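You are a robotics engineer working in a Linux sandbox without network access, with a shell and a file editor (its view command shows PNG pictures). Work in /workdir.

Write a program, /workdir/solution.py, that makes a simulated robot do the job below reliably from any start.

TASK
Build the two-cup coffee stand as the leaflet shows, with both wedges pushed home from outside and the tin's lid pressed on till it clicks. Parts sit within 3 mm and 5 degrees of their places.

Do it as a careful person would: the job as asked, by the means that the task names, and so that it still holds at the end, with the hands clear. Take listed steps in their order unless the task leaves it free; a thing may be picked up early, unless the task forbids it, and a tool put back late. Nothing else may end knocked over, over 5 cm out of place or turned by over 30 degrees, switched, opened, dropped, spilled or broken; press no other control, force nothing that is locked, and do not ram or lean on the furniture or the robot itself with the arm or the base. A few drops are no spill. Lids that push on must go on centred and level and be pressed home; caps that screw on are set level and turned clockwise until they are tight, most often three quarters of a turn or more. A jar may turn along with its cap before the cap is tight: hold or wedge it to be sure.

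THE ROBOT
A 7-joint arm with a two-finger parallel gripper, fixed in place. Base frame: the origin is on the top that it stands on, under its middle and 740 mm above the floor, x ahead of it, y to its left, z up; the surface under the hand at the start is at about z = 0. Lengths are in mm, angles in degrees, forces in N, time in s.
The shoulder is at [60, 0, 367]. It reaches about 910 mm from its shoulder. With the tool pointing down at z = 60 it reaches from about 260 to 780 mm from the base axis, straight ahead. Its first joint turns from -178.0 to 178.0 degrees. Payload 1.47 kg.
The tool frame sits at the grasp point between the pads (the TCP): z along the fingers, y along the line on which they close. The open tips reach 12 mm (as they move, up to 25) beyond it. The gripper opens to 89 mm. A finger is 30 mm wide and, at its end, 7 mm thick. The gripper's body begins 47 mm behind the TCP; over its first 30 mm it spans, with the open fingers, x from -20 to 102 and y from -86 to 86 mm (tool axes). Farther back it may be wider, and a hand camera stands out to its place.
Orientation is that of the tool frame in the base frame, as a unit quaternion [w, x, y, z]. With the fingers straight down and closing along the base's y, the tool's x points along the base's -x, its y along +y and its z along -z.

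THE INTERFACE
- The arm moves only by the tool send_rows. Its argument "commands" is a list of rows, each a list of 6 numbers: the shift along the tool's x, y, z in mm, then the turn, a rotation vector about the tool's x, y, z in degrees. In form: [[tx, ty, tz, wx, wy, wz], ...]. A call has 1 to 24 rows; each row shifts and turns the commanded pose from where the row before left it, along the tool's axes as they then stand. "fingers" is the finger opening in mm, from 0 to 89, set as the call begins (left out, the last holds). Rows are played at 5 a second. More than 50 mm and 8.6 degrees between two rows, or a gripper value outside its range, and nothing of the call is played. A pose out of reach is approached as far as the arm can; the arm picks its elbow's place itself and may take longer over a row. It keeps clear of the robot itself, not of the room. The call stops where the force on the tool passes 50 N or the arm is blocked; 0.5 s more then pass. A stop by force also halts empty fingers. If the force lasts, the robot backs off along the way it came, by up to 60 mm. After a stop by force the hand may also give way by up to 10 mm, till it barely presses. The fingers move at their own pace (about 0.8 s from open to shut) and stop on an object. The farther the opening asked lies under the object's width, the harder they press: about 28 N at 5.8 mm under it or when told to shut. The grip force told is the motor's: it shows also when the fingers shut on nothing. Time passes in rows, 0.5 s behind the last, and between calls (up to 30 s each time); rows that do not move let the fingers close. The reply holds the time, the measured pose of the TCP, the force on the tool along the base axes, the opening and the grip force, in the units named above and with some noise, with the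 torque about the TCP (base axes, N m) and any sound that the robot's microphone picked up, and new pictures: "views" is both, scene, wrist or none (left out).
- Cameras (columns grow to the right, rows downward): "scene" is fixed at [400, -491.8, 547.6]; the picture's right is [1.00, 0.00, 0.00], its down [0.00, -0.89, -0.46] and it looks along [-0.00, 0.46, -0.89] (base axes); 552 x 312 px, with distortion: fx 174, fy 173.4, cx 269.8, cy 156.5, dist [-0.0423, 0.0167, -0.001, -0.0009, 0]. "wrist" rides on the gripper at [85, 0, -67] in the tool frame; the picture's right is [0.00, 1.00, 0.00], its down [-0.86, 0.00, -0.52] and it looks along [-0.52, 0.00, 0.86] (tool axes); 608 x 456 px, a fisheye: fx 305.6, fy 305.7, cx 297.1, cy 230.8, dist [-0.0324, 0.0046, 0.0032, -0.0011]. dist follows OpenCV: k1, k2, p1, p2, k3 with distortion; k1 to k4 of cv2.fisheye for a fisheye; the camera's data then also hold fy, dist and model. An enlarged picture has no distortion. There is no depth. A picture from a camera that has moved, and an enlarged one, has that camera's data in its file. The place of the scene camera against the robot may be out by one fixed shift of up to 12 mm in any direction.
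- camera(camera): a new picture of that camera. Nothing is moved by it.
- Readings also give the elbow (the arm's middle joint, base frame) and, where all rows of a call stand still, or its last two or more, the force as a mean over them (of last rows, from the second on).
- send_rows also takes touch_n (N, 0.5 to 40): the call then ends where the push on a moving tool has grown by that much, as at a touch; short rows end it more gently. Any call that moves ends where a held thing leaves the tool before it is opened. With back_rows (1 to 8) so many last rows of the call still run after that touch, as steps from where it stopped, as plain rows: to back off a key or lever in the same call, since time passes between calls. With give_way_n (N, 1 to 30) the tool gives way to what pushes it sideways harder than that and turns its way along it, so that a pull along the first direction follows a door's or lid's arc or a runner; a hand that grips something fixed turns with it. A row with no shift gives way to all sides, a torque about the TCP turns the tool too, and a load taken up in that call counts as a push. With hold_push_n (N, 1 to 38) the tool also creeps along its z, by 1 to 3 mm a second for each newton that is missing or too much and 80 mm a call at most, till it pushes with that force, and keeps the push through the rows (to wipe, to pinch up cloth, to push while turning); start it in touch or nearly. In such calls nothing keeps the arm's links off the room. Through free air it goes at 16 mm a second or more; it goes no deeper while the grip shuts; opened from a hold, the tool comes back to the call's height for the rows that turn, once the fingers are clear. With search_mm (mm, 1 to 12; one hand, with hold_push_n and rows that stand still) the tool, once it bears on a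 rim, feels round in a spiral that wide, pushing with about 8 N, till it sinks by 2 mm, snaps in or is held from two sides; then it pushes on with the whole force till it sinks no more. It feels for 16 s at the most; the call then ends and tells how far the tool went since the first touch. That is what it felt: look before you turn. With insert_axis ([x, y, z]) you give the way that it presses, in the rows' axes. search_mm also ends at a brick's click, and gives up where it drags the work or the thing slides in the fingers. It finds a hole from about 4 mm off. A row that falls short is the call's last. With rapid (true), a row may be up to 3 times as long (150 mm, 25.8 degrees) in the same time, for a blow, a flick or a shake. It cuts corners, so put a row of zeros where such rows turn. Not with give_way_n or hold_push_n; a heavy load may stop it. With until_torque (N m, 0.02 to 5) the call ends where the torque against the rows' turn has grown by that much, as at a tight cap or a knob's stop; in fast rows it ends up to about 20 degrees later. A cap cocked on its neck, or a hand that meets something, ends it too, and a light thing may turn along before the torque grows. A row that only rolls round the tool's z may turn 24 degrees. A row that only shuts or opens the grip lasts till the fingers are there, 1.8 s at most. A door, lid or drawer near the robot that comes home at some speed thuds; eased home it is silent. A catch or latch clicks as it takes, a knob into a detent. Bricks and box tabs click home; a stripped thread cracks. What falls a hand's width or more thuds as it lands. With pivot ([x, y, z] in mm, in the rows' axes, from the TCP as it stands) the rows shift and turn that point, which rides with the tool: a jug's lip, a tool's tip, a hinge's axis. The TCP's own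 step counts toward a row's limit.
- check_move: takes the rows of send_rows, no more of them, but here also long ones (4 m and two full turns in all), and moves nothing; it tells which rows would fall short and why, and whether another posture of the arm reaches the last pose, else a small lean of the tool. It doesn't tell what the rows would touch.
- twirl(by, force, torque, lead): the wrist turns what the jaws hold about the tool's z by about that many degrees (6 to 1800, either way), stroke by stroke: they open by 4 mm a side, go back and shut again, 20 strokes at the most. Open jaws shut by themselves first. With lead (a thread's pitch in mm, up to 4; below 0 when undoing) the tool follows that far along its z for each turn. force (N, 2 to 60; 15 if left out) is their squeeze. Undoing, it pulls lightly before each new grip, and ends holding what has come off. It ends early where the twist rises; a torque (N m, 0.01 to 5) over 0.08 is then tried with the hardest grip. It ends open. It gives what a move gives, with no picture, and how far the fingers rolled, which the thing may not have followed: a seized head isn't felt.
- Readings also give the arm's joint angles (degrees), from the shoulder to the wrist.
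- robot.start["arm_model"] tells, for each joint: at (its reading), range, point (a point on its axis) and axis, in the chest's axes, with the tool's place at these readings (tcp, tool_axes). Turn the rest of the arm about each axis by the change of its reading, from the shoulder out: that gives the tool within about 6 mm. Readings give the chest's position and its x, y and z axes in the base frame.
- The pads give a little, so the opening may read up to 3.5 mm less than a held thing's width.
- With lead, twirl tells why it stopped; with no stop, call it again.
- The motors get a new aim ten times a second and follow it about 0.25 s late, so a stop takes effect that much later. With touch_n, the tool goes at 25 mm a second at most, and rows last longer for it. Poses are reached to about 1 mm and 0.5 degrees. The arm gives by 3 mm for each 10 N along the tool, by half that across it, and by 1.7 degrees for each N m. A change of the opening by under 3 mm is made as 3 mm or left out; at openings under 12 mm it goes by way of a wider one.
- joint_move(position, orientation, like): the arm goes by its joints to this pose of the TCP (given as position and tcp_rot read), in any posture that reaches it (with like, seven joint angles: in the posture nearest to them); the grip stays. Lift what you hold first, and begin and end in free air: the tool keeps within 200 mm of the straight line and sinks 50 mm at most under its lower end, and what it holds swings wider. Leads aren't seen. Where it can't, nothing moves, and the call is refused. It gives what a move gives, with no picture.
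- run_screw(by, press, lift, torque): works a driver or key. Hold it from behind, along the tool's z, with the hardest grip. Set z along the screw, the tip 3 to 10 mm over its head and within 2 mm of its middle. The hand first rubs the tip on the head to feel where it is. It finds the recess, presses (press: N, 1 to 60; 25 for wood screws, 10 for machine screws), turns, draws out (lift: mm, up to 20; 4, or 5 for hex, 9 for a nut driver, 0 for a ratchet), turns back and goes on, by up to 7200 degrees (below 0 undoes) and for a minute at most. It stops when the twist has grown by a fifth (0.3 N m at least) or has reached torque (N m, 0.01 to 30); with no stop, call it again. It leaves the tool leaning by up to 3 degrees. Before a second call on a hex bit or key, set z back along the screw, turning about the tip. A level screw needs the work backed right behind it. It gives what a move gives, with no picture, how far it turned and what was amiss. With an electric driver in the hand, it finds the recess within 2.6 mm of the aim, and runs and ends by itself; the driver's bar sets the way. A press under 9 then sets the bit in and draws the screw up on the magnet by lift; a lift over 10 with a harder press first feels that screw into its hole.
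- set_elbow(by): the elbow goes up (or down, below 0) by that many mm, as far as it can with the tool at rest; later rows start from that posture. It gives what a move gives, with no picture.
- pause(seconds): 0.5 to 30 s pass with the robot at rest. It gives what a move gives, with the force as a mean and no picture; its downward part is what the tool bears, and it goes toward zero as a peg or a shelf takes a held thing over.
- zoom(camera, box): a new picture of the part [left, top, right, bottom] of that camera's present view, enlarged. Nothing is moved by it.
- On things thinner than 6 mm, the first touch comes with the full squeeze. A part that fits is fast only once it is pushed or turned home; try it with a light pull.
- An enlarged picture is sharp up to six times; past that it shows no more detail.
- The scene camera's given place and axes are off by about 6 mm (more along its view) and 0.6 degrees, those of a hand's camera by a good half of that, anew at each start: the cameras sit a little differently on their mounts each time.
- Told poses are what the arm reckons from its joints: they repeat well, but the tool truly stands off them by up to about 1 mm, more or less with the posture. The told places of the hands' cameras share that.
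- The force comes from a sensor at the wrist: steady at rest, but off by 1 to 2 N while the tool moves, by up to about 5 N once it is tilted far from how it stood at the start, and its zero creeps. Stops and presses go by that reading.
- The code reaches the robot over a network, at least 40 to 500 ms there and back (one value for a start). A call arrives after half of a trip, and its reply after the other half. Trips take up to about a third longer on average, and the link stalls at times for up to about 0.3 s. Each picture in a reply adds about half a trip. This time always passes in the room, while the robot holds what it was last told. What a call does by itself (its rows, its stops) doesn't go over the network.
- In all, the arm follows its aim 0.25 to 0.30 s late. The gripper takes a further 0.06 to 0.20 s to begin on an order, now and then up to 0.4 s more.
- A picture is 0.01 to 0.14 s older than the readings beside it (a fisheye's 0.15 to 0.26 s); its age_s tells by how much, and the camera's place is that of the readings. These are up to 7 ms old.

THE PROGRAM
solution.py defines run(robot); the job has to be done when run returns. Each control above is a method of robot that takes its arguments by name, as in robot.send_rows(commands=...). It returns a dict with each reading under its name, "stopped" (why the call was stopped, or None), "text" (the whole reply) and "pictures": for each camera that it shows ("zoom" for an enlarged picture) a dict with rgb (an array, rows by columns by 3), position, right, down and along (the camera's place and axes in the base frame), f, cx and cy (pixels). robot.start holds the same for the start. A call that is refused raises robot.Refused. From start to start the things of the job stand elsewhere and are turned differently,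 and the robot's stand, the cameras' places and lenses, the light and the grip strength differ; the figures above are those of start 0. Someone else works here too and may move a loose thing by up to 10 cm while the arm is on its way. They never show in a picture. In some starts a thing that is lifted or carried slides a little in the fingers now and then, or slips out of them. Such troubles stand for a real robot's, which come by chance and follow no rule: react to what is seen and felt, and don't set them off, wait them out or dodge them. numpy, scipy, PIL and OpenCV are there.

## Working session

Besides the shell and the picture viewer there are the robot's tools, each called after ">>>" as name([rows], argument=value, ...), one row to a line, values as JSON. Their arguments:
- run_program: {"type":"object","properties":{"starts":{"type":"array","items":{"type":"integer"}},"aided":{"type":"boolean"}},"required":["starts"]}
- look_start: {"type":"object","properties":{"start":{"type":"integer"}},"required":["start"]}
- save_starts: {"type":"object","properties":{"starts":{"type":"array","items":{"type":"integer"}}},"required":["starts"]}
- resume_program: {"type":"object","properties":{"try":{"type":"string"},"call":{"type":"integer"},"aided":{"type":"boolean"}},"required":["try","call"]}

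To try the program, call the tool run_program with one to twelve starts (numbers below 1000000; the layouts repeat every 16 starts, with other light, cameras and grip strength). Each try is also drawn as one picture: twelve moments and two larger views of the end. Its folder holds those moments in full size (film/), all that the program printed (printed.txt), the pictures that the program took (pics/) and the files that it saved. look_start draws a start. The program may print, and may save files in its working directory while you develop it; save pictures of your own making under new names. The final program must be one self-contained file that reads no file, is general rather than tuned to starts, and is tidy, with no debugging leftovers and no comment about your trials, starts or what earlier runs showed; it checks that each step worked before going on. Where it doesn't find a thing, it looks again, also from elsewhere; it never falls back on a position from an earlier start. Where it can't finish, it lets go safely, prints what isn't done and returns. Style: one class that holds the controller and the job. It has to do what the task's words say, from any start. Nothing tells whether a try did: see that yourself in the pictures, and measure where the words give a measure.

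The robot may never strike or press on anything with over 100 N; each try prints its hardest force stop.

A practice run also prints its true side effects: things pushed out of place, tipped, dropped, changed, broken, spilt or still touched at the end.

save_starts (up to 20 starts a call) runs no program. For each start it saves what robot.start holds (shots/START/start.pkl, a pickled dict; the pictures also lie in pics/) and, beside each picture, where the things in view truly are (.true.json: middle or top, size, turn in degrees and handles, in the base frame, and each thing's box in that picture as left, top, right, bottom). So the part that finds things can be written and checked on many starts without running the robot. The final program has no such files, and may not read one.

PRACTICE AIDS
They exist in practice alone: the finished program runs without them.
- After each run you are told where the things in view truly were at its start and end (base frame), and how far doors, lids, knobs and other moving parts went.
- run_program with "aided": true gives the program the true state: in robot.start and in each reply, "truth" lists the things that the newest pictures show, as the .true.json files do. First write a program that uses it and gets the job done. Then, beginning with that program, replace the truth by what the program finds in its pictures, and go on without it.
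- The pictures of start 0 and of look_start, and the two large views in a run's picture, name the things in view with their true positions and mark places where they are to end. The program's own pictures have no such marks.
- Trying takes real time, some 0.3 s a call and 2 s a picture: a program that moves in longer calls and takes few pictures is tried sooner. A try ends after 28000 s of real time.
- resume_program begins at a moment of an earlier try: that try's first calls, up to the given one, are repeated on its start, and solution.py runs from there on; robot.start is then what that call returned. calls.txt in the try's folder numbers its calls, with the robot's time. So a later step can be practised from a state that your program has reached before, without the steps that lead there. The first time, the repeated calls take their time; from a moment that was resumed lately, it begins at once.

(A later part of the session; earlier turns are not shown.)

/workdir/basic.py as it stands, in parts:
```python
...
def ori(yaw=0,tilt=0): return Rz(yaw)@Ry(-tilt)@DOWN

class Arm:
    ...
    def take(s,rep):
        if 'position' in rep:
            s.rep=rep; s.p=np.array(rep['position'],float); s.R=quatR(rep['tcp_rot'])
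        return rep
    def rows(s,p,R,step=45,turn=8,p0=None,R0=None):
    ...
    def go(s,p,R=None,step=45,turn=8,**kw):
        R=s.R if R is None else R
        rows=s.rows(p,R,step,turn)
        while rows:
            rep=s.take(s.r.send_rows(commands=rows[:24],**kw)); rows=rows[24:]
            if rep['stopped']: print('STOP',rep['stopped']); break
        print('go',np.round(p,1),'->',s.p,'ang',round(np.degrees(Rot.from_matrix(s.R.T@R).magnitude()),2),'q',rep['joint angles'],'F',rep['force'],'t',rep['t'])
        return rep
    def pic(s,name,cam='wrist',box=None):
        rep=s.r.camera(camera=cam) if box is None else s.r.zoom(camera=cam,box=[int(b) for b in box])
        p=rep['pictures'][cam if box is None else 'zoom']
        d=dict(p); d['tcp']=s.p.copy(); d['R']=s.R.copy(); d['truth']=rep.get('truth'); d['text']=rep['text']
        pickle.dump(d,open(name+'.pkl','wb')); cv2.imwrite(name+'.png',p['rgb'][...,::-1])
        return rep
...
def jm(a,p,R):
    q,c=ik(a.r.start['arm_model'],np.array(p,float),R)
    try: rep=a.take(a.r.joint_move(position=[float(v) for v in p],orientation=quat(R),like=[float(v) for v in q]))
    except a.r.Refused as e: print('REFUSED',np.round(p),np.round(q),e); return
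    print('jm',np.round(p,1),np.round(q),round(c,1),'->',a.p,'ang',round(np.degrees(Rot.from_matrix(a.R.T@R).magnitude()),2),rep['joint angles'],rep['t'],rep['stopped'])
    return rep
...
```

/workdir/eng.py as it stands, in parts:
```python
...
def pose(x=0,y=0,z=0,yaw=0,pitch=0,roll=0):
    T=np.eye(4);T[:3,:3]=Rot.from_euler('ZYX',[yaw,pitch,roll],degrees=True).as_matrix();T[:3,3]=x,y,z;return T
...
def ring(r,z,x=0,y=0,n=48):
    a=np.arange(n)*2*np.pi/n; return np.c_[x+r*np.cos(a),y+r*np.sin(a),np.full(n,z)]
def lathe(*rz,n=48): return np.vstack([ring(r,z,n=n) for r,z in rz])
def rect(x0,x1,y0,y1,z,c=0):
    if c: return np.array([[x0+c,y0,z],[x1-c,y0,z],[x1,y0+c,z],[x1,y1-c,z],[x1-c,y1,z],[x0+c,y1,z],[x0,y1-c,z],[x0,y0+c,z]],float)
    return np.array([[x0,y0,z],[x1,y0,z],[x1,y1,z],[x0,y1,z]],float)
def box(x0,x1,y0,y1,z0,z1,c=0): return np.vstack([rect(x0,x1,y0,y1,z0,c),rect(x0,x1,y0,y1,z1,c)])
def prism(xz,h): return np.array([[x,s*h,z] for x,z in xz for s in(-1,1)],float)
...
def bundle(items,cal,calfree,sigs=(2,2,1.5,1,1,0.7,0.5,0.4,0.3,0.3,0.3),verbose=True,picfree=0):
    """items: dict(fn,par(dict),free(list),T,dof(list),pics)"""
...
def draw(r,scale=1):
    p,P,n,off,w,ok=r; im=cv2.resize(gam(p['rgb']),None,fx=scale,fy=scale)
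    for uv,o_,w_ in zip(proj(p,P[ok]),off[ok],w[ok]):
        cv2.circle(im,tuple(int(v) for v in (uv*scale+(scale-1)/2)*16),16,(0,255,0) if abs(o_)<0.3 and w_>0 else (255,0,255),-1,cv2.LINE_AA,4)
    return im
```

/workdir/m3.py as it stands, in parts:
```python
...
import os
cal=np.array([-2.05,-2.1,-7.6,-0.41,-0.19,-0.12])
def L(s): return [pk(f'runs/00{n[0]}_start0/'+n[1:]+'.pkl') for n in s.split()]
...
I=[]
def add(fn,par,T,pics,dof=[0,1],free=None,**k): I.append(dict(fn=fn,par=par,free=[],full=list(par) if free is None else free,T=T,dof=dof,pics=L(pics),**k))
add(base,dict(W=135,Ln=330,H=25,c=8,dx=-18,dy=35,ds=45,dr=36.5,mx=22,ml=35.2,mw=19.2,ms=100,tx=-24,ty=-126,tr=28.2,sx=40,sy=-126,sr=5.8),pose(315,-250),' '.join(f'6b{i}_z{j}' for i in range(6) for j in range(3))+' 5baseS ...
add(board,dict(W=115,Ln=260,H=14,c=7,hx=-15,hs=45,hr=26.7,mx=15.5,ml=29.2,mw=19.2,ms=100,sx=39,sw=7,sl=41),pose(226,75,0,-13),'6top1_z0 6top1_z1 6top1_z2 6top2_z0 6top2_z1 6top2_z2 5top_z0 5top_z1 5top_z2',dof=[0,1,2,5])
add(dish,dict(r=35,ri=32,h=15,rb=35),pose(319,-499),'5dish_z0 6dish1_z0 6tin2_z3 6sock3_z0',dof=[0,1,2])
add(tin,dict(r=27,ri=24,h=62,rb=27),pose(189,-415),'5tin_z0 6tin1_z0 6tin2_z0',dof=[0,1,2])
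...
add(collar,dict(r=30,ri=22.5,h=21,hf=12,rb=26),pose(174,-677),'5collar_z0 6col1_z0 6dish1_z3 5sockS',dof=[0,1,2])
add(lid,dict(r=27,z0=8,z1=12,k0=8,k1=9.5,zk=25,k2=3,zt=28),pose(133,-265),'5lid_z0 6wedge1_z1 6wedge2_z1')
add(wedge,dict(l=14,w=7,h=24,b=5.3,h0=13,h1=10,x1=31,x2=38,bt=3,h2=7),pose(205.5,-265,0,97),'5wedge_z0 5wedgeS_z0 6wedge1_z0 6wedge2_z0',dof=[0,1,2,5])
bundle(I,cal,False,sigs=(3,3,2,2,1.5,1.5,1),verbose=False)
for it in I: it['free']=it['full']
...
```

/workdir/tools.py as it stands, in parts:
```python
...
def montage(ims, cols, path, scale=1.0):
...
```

```bash
cd /workdir; python3 - <<'EOF'
s=open('m3.py').read()
s=s[:s.index('bundle(I,cal')]
s=s.replace("cal=np.array([-2.05,-2.1,-7.6,-0.41,-0.19,-0.12])","cal=np.array([-2.05,-3.5,-9.9,-0.41,-0.19,-0.12])")
s=s.replace("pose(315,-250)","pose(315,-250,2.8)").replace("dof=[0,1,2,5])\nadd(dish","dof=[0,1,5])\nadd(dish").replace(",dof=[0,1,2])",")").replace("'5wedge_z0 5wedgeS_z0 6wedge1_z0 6wedge2_z0',dof=[0,1,2,5]","'5wedge_z0 5wedgeS_z0 6wedge1_z0 6wedge2_z0',dof=[0,1,5]").replace("pose(205.5,-265,0,97)","pose(205.4,-262.9,0,97)").replace("l=14,w=7","l=16,w=7").replace("x1=31,x2=38","x1=29,x2=36").replace("z0=8,z1=12","z0=6,z1=10").replace("r=27,z0","r=28,z0").replace("k0=8,k1=9.5,zk=25","k0=8,k1=10,zk=26")
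s+='''
def upright(hw,t,sh,t0,t1,tt,tc,s0,s1,sd,w,za,zb,zc,zd,h0,h1,hz0,hz1):
    return [prism([(-hw,0),(-hw,za),(w,zb),(hw,zb),(hw,0)],t),box(w,hw,-t,t,zb,zc),prism([(w,zc),(-hw,zd),(-hw,sh),(s0,sh),(s0,zc)],t),box(s0,s1,-t,t,zc,sd),box(s1,hw,-t,t,zc,sh),np.vstack([box(t0,t1,-t,t,sh,tt-tc),rect(t0+2.5,t1-2.5,-t+2.5,t-2.5,tt)])],[np.array([[h0,s*t,hz0],[h1,s*t,hz0],[h1,s*t,hz1],[h0,s*t,hz1]])[::-s] for s in(-1,1)]
UP=dict(hw=29,t=9,sh=160,t0=-23,t1=5,tt=201,tc=4,s0=12,s1=21,sd=131,w=-17,za=22,zb=50,zc=104,zd=134,h0=-14.7,h1=-3.3,hz0=172,hz1=187)
add(upright,dict(UP),pose(440,130,25),'5upS_z1 5upS_z2 5upS_z3 6up1_z0 6up1_z1 6up1_z2 6up3_z0 5rackT_z5',dof=[0,1,2,3,4,5],free=[k for k in UP if k!='hw'])
add(upright,dict(UP),pose(440,195,25),'6up2_z0 6up2_z1 6up2_z2 6up3_z3',dof=[0,1,2,3,4,5],free=[k for k in UP if k!='hw'])
def rail(t,l,h,n0,n1,nh): return [box(-t,t,-l,l,nh,h),box(-t,t,-n0,n0,0,nh),box(-t,t,n1,l,0,nh),box(-t,t,-l,-n1,0,nh)],[]
add(rail,dict(t=4,l=126,h=48,n0=90.5,n1=109.5,nh=20),pose(375,95,12),'5rack_z1 5rack_z2 5rackT_z1 5rackT_z2 6up3_z6 6up3_z7 6up1_z3 6up1_z5',dof=[0,1,5],zmin=12)
def crest(t,w,h0,h): return [prism([(-w,0),(w,0)]+[(w*np.cos(a),h0+(h-h0)*np.sin(a)) for a in np.linspace(0,np.pi,15)],t)[:,[1,0,2]]],[]
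add(crest,dict(t=3,w=45,h0=8,h=48),pose(445,55,24),'5rack_z4 5rackT_z3 6up3_z5 6up1_z4',dof=[0,1,2,5])
def scoop(r,zc,R,x0,R1,x1,R2,x2): return [lathe((r,0),(r,zc-R),n=24),lathe((R,x0),(R1,x1),(R2,x2),n=32)[:,[2,1,0]]+[0,0,zc]],[]
add(scoop,dict(r=5,zc=98,R=17,x0=-5,R1=15,x1=6,R2=8,x2=12),pose(445,-17,5),'5rack_z5 5rackT_z4 5upS_z4 6up3_z4 6up1_z3',dof=[0,1,3,4,5],zmin=22)
def sock(R,h,R1,ri,x0,x1,hr,hz,dz): return [lathe((R,0),(R,h*.6),(R1,h)),np.vstack([ring(r,x,hz+dz*(x-x0)/40,0,16) for r,x in((hr-2,x0),(hr,x0-3),(hr,x1+3),(hr-2,x1))])[:,[2,1,0]]],[ring(ri,h)]
add(sock,dict(R=27,h=5,R1=24,ri=19,x0=-40,x1=-80,hr=6,hz=9,dz=0),pose(460,-628,110),'6sock1_z1 6sock3_z1 5sockS_z0 5sock_z0',dof=[0,1,2,5])
bundle(I,cal,False,sigs=(3,3,2,2,1.5,1.5,1),verbose=False)
for it in I: it['free']=[k for k in it['full'] if not(k in('H','h') and it['fn'].__name__ in('board','dish','tin','collar'))]
cal=bundle(I,cal,True,sigs=(2,1.5,1.5,1,1,.7,.7,.5,.4,.3,.3))
cal=bundle(I,cal,True,sigs=(.5,.4,.3,.3),picfree=5,verbose=False)
cal=bundle(I,cal,False,sigs=(),picfree=5) if 0 else cal
print(cal)
for it in I: print(it['fn'].__name__,it['T'][:3,3],Rot.from_matrix(it['T'][:3,:3]).as_euler('ZYX',degrees=True),{k:round(float(v),1) for k,v in it['par'].items()})
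montage([draw(I[a]['res'][b]) for a,b in((6,1),(5,1),(7,2),(8,0),(11,0),(12,2),(12,0),(13,0),(13,2),(4,1),(2,1),(10,0))],4,'tmp/a.png',0.75)
'''
open('m4.py','w').write(s)
EOF
python3 m4.py | grep -v '{.*}$' ; python3 m4.py | tail -14
```

```text
cal [ -1.81  -0.92 -10.04  -0.46  -0.26  -0.05]
   support [0.94, 0.87, 0.84, 0.94, 0.87, 0.81, 0.94, 0.97, 0.98, 0.99, 0.97, 0.99, 0.96, 0.96, 0.99, 0.79, 0.89, 0.78, 0.88, 0.81, 0.79]
   support [0.98, 0.98, 0.99, 0.99, 0.99, 0.99, 0.97, 1.0, 1.0]
   support [0.89, 0.93, 0.89, 0.66]
   support [0.86, 0.62, 0.86]
   support [0.63, 0.81, 0.81]
   support [0.98, 0.75, 0.24, 1.0]
   support [0.95, 0.99, 0.95]
   support [0.91, 0.79, 0.97, 0.93]
   support [0.81, 1.0, 0.94, 0.9, 0.93, 0.85, 0.78, 0.96]
   support [0.99, 1.0, 0.93, 0.89]
   support [0.32, 0.39, 0.28, 0.34, 0.33, 0.39, 0.69, 0.49]
   support [0.93, 0.96, 0.76, 0.92]
   support [0.92, 0.9, 0.8, 0.84, 0.99]
   support [0.93, 0.94, 0.97, 0.87]
[-2.03 -0.87 -9.96 -0.44 -0.22 -0.05]
base [ 314.81 -250.11    2.79] [-0.02  0.    0.  ] {'W': 134.7, 'Ln': 329.6, 'H': 25.0, 'c': 7.9, 'dx': -18.1, 'dy': 34.9, 'ds': 44.9, 'dr': 36.5, 'mx': 21.8, 'ml': 35.3, 'mw': 19.1, 'ms': 100.0, 'tx': -24.0, 'ty': -126.2, 'tr': 28.2, 'sx': 40.0, 'sy': -126.1, 'sr': 5.8}
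board [226.32  74.97   0.  ] [-13.11   0.     0.  ] {'W': 114.6, 'Ln': 259.5, 'H': 14.0, 'c': 7.0, 'hx': -15.5, 'hs': 44.9, 'hr': 26.5, 'mx': 15.5, 'ml': 29.0, 'mw': 19.4, 'ms': 100.0, 'sx': 38.5, 'sw': 6.8, 'sl': 40.6}
dish [ 318.67 -498.86    0.  ] [0. 0. 0.] {'r': 35.0, 'ri': 31.9, 'h': 15.0, 'rb': 33.5}
tin [ 188.37 -414.76    0.  ] [0. 0. 0.] {'r': 27.0, 'ri': 23.9, 'h': 62.0, 'rb': 26.9}
cup [ 100.99 -438.62    0.  ] [0. 0. 0.] {'r': 27.2, 'ri': 25.8, 'h': 59.6, 'rb': 26.6}
collar [ 173.84 -676.77    0.  ] [0. 0. 0.] {'r': 30.0, 'ri': 22.9, 'h': 21.0, 'hf': 12.0, 'rb': 24.7}
lid [ 132.83 -265.22    0.  ] [0. 0. 0.] {'r': 28.0, 'z0': 10.2, 'z1': 10.2, 'k0': 9.2, 'k1': 10.1, 'zk': 26.2, 'k2': 3.0, 'zt': 28.0}
wedge [ 205.42 -262.7     0.  ] [96.83  0.    0.  ] {'l': 15.7, 'w': 6.8, 'h': 23.2, 'b': 5.1, 'h0': 12.7, 'h1': 9.6, 'x1': 29.1, 'x2': 36.2, 'bt': 3.0, 'h2': 7.1}
upright [439.85 129.84  22.57] [ 0.17  0.04 -0.01] {'hw': 29.0, 't': 8.8, 'sh': 161.2, 't0': -22.9, 't1': 4.8, 'tt': 202.9, 'tc': 3.2, 's0': 11.5, 's1': 20.6, 'sd': 133.1, 'w': -16.9, 'za': 23.4, 'zb': 51.6, 'zc': 106.9, 'zd': 137.1, 'h0': -14.6, 'h1': -3.7, 'hz0': 174.2, 'hz1': 189.4}
upright [440.05 194.73  22.69] [0.13 0.02 0.02] {'hw': 29.0, 't': 8.7, 'sh': 161.3, 't0': -23.0, 't1': 5.0, 'tt': 202.5, 'tc': 4.3, 's0': 11.8, 's1': 20.5, 'sd': 133.6, 'w': -16.9, 'za': 23.0, 'zb': 51.1, 'zc': 106.7, 'zd': 136.6, 'h0': -14.5, 'h1': -3.5, 'hz0': 174.4, 'hz1': 188.9}
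rail [379.2   95.72  12.  ] [0.01 0.   0.  ] {'t': 3.7, 'l': 126.0, 'h': 53.0, 'n0': 87.6, 'n1': 106.5, 'nh': 31.1}
crest [444.93  54.73  24.55] [-0.05  0.    0.  ] {'t': 2.9, 'w': 44.7, 'h0': 7.4, 'h': 47.1}
scoop [444.99 -17.34   4.95] [ 0.03 -0.06 -0.07] {'r': 5.0, 'zc': 97.6, 'R': 17.0, 'x0': -4.9, 'R1': 15.0, 'x1': 5.1, 'R2': 7.9, 'x2': 11.2}
sock [ 459.87 -628.17  111.74] [0.04 0.   0.  ] {'R': 26.9, 'h': 2.7, 'R1': 25.6, 'ri': 19.4, 'x0': -40.1, 'x1': -80.1, 'hr': 5.9, 'hz': 7.2, 'dz': -0.0}
```

View /workdir/tmp/a.png

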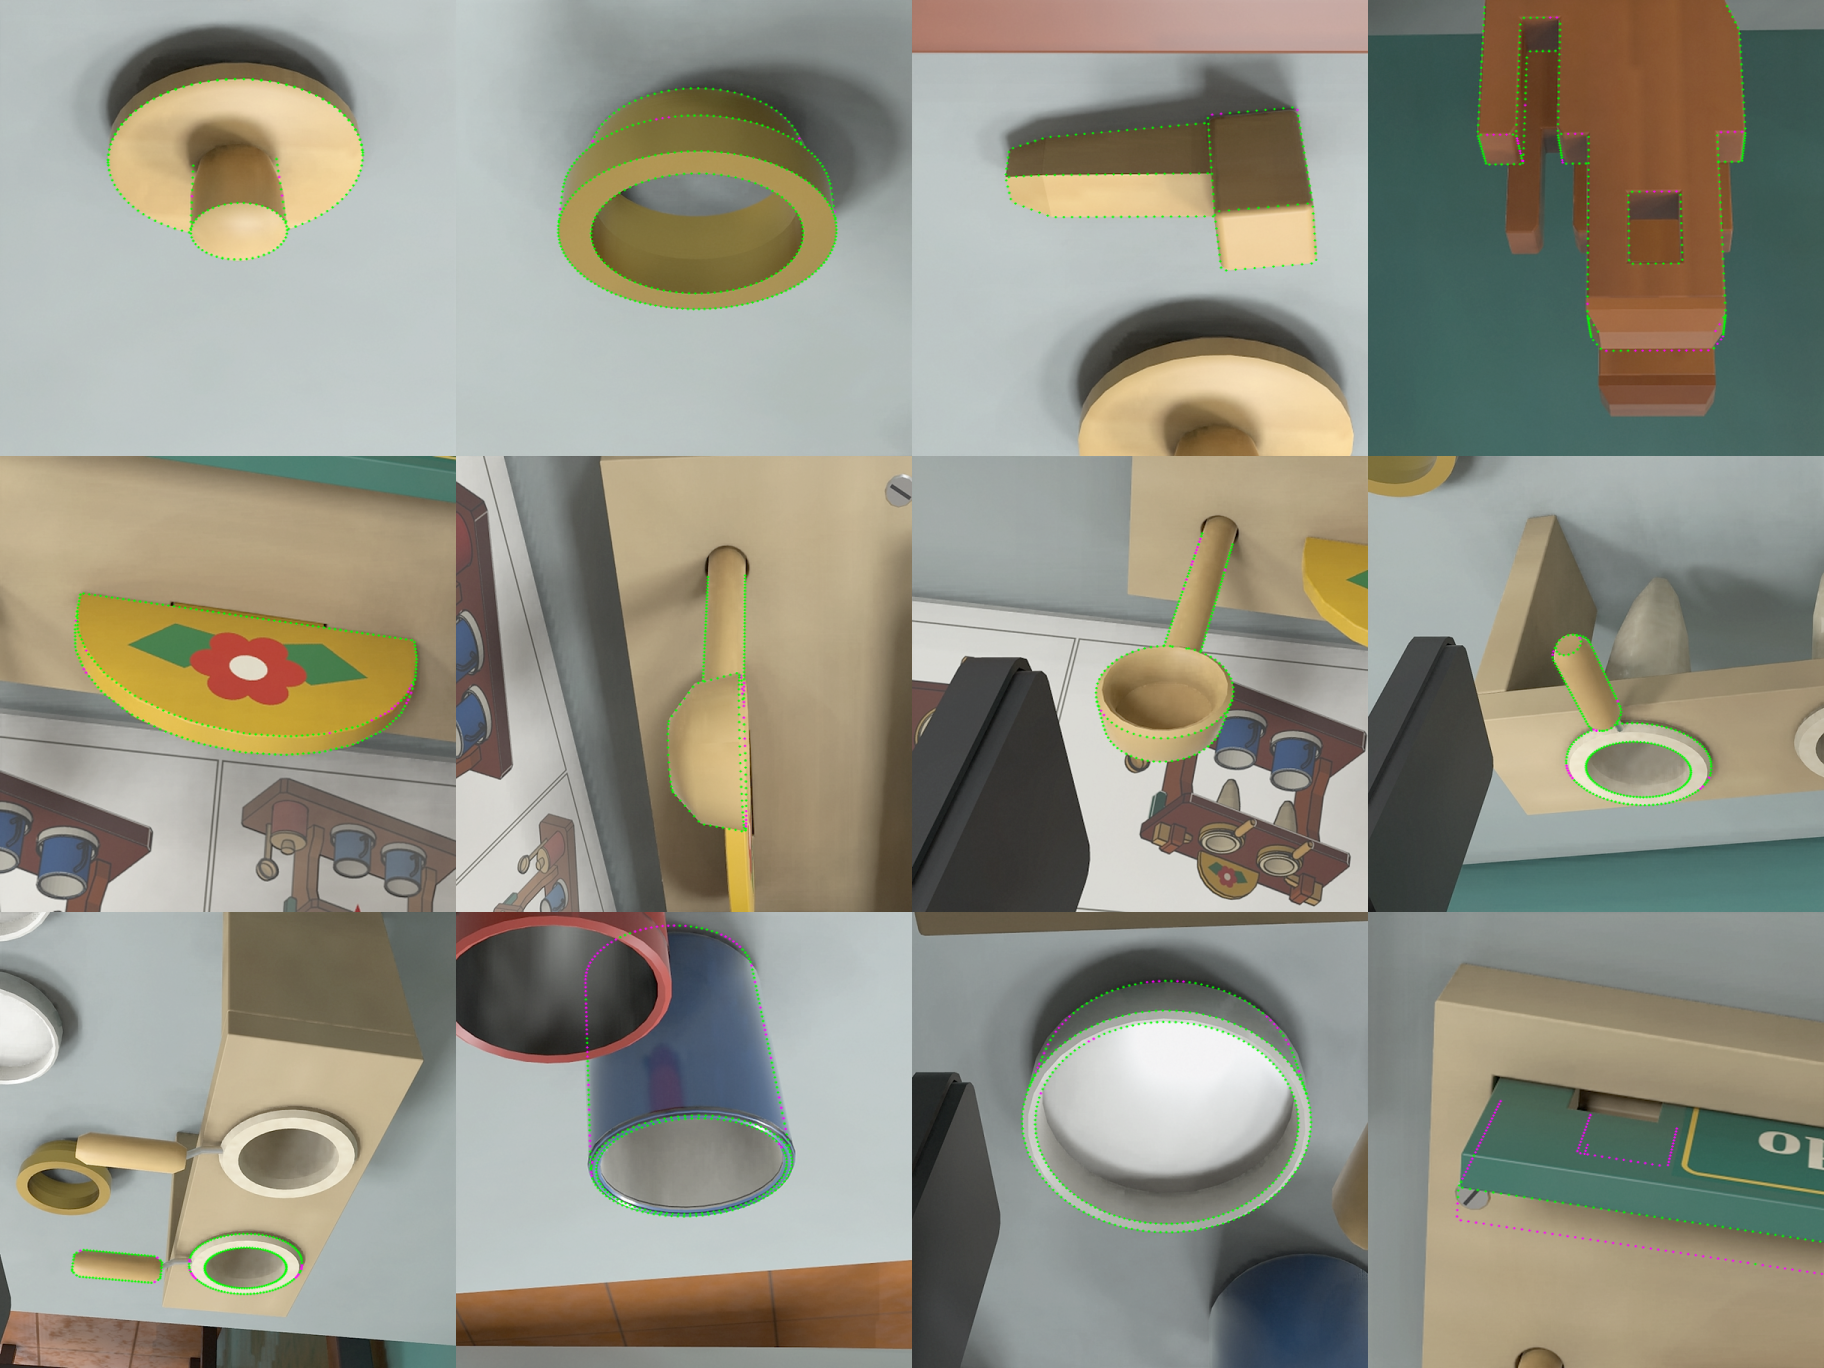

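```bash
cd /workdir; cat basic.py > solution.py; cat >> solution.py <<'EOF'
def run(robot):
    a=Arm(robot)
    R0=ori(180); jm(a,[450,-330,150],R0)
    def rv(): return np.degrees(Rot.from_matrix(a.R@R0.T).as_rotvec()).round(2)
    def raw(rows,**k):
        p=a.p.copy(); t=a.rep['t']; rep=a.take(robot.send_rows(commands=[[float(v) for v in r] for r in rows],**k))
        print(len(rows),'sum',(R0@np.sum(rows,0)[:3]).round(2),np.sum(rows,0)[3:].round(2),k,'moved',(a.p-p).round(1),'at',a.p,rv(),'F',rep['force'],'w',rep['gripper_width'],'dt',round(rep['t']-t,1),rep['stopped']); return rep
    Z=[0]*6
    raw([Z]); raw([Z,Z])
    for i in range(3): raw([[0,0,10,0,0,0]]*3); raw([Z]); raw([[0,0,-10,0,0,0]]*3); raw([Z])
    for d in (0.2,0.2,0.2,0.2,-0.2,-0.2,-0.2,-0.2,0.5,0.5,-0.5,-0.5,1,1,-1,-1,2,-2): raw([[d,0,0,0,0,0]])
    for d in (0.2,0.2,-0.2,-0.2,1,-1): raw([[0,0,0,0,0,d]])
    rng=np.random.default_rng(0)
    for k in range(3):
        tgt=np.array([450,-330,120])+rng.uniform(-40,40,3)
        for i in range(5):
            raw(a.rows(tgt,R0)+([Z] if k else [])); print('    err',(a.p-tgt).round(1))
    for w in (89,70,54,36,18,8,0):
        raw([Z],fingers=w); a.pic(f'fing{w}'); a.pic(f'fingz{w}',box=[147,200,447,455])
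    for w in (0,18,54,70,89):
        raw([Z],fingers=w)
        a.go([450,-330,36],R0); raw([Z,Z])
        rep=raw([[0,0,1.5,0,0,0]]*20,touch_n=3); raw([Z,Z,Z])
        raw([[0,0,1,0,0,0]]); raw([[0,0,1,0,0,0],Z,Z]);raw([[0,0,1,0,0,0],Z,Z])
        raw([[0,0,-10,0,0,0]]*2)
    print(rep['text'])
EOF
```

```text
(no output)
```

>>> run_program(starts=[0])

```text
start 0: the program ran to its end; ended at 132 s after 120 calls; force stops 0; side effects: none; picture: runs/007_start0/film.png
truly, at the start (base frame, mm): drip dish middle [319.0, -499.0, 8.0], turned -92.0 degrees; enamel cup middle [89.0, -437.0, 29.0], turned -98.0 degrees; stand upright middle [440.0, 195.0, 116.0], turned -90.0 degrees; locking wedge middle [166.0, -117.0, 12.0], turned -71.0 degrees; brass collar middle [174.0, -677.0, 11.0], turned -53.0 degrees; flannel coffee sock middle [433.0, -542.0, 72.0], turned -90.0 degrees; drip dish middle [320.0, -595.0, 8.0], turned -90.0 degrees; enamel cup middle [221.0, -531.0, 29.0], turned -107.0 degrees; stand upright middle [440.0, 130.0, 116.0], turned -90.0 degrees; locking wedge middle [204.0, -253.0, 12.0], turned 97.0 degrees; brass collar middle [359.0, -718.0, 11.0], turned -63.0 degrees; flannel coffee sock middle [433.0, -628.0, 72.0], turned -90.0 degrees; name rail middle [375.0, 95.0, 36.0], turned -90.0 degrees; stand top board middle [226.0, 75.0, 7.0], turned -103.0 degrees; painted crest middle [445.0, 55.0, 42.0], turned -90.0 degrees; wooden coffee scoop middle [448.0, -17.0, 62.0], turned -90.0 degrees
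truly, at the end (base frame, mm): drip dish middle [319.0, -499.0, 8.0], turned -92.0 degrees; enamel cup middle [89.0, -437.0, 29.0], turned -98.0 degrees; stand upright middle [440.0, 195.0, 116.0], turned -90.0 degrees; locking wedge middle [166.0, -117.0, 12.0], turned -71.0 degrees; brass collar middle [174.0, -677.0, 11.0], turned -53.0 degrees; flannel coffee sock middle [433.0, -542.0, 72.0], turned -90.0 degrees; drip dish middle [320.0, -595.0, 8.0], turned -90.0 degrees; enamel cup middle [221.0, -531.0, 29.0], turned -107.0 degrees; stand upright middle [440.0, 130.0, 116.0], turned -90.0 degrees; locking wedge middle [204.0, -253.0, 12.0], turned 97.0 degrees; flannel coffee sock middle [433.0, -628.0, 72.0], turned -90.0 degrees; name rail middle [375.0, 95.0, 36.0], turned -90.0 degrees; stand top board middle [226.0, 75.0, 7.0], turned -103.0 degrees; wooden coffee scoop middle [448.0, -17.0, 62.0], turned -90.0 degrees; small coffee tin middle [189.0, -415.0, 31.0], turned -79.0 degrees; coffee tin lid middle [133.0, -265.0, 14.0], turned -94.0 degrees
d [0.  0.1 0. ] at [ 450.5 -329.7   18.8] [0. 0. 0.] F [-0.4, -0.1, 0.3] w 69.9 dt 1.3 None
1 sum [ 0.  0. -1.] [0 0 0] {} moved [0. 0. 0.] at [ 450.5 -329.7   18.8] [0. 0. 0.] F [-1.2, 0.6, 2.5] w 69.9 dt 0.9 None
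3 sum [ 0.  0. -1.] [0 0 0] {} moved [ 0.  -0.2 -0.1] at [ 450.5 -329.9   18.7] [0. 0. 0.] F [-1.9, 1.1, 4.5] w 70.5 dt 1.3 None
3 sum [ 0.  0. -1.] [0 0 0] {} moved [ 0.  -0.2 -0.2] at [ 450.5 -330.1   18.5] [ 0.11 -0.    0.11] F [-2.8, 1.9, 6.8] w 70.9 dt 1.4 None
2 sum [ 0.  0. 20.] [0 0 0] {} moved [-0.3  0.2 17.3] at [ 450.2 -329.9   35.8] [0. 0. 0.] F [-0.4, -0.1, -0.3] w 69.9 dt 1.1 None
1 sum [0. 0. 0.] [0 0 0] {'fingers': 89} moved [ 0.2 -0.2  0.1] at [ 450.4 -330.1   35.9] [0. 0. 0.] F [-0.3, -0.2, -0.2] w 88.7 dt 1.3 None
go [ 450 -330   36] -> [ 450.4 -330.1   35.9] ang 0.0 q [-40.2, 38.6, 0.0, 117.2, 0.0, 24.2, -40.2] F [-0.4, 0.0, -0.4] t 120.9
2 sum [0. 0. 0.] [0 0 0] {} moved [0. 0. 0.] at [ 450.4 -330.1   35.9] [0. 0. 0.] F [-0.3, -0.1, -0.3] w 88.7 dt 1.1 None
20 sum [  0.   0. -30.] [0. 0. 0.] {'touch_n': 3} moved [ -0.1  -0.4 -23.4] at [ 450.3 -330.5   12.5] [0. 0. 0.] F [-0.3, 0.0, 0.2] w 88.7 dt 4.3 stopped in row 18: the force on the tool changed by as much as was asked; the commanded pose now lies on the row's line, as far along as the tool got
3 sum [0. 0. 0.] [0 0 0] {} moved [-0.1  0.1  0. ] at [ 450.2 -330.4   12.5] [0. 0. 0.] F [-0.3, 0.1, 0.1] w 88.7 dt 1.3 None
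1 sum [ 0.  0. -1.] [0 0 0] {} moved [ 0.1  0.  -0.1] at [ 450.3 -330.4   12.4] [0. 0. 0.] F [-1.2, 0.7, 2.4] w 88.7 dt 0.9 None
3 sum [ 0.  0. -1.] [0 0 0] {} moved [ 0.  -0.1  0. ] at [ 450.3 -330.5   12.4] [0. 0. 0.] F [-2.0, 1.4, 4.7] w 88.7 dt 1.3 None
3 sum [ 0.  0. -1.] [0 0 0] {} moved [ 0.  -0.1  0. ] at [ 450.3 -330.6   12.4] [0. 0. 0.] F [-2.8, 2.0, 7.2] w 89.1 dt 1.3 None
2 sum [ 0.  0. 20.] [0 0 0] {} moved [-0.7  0.4 16.5] at [ 449.6 -330.2   28.9] [0. 0. 0.] F [-0.2, -0.1, 0.0] w 88.7 dt 1.1 None
t: 126.3
position: [450.3, -330.5, 12.5]
tcp_rot: [0.0, 1.0, 0.0, 0.0]
force: [-0.3, 0.0, 0.2]
moment: [0.0, -0.04, 0.01]
gripper_width: 88.7
finger_force: 0.0
joint angles: [-40.3, 42.3, 0.0, 115.8, 0.0, 21.8, -40.3]
elbow: [240.1, -153.0, 547.9]
joints allow a turn about the tool's z of: [260.0, -170.0]
chest position: [-0.1, -0.1, 367.0]
chest axes: [[1.0, 0.0, 0.0], [0.0, 1.0, 0.0], [0.0, 0.0, 1.0]]
stopped in row 18: the force on the tool changed by as much as was asked; the commanded pose now lies on the row's line, as far along as the tool got
```

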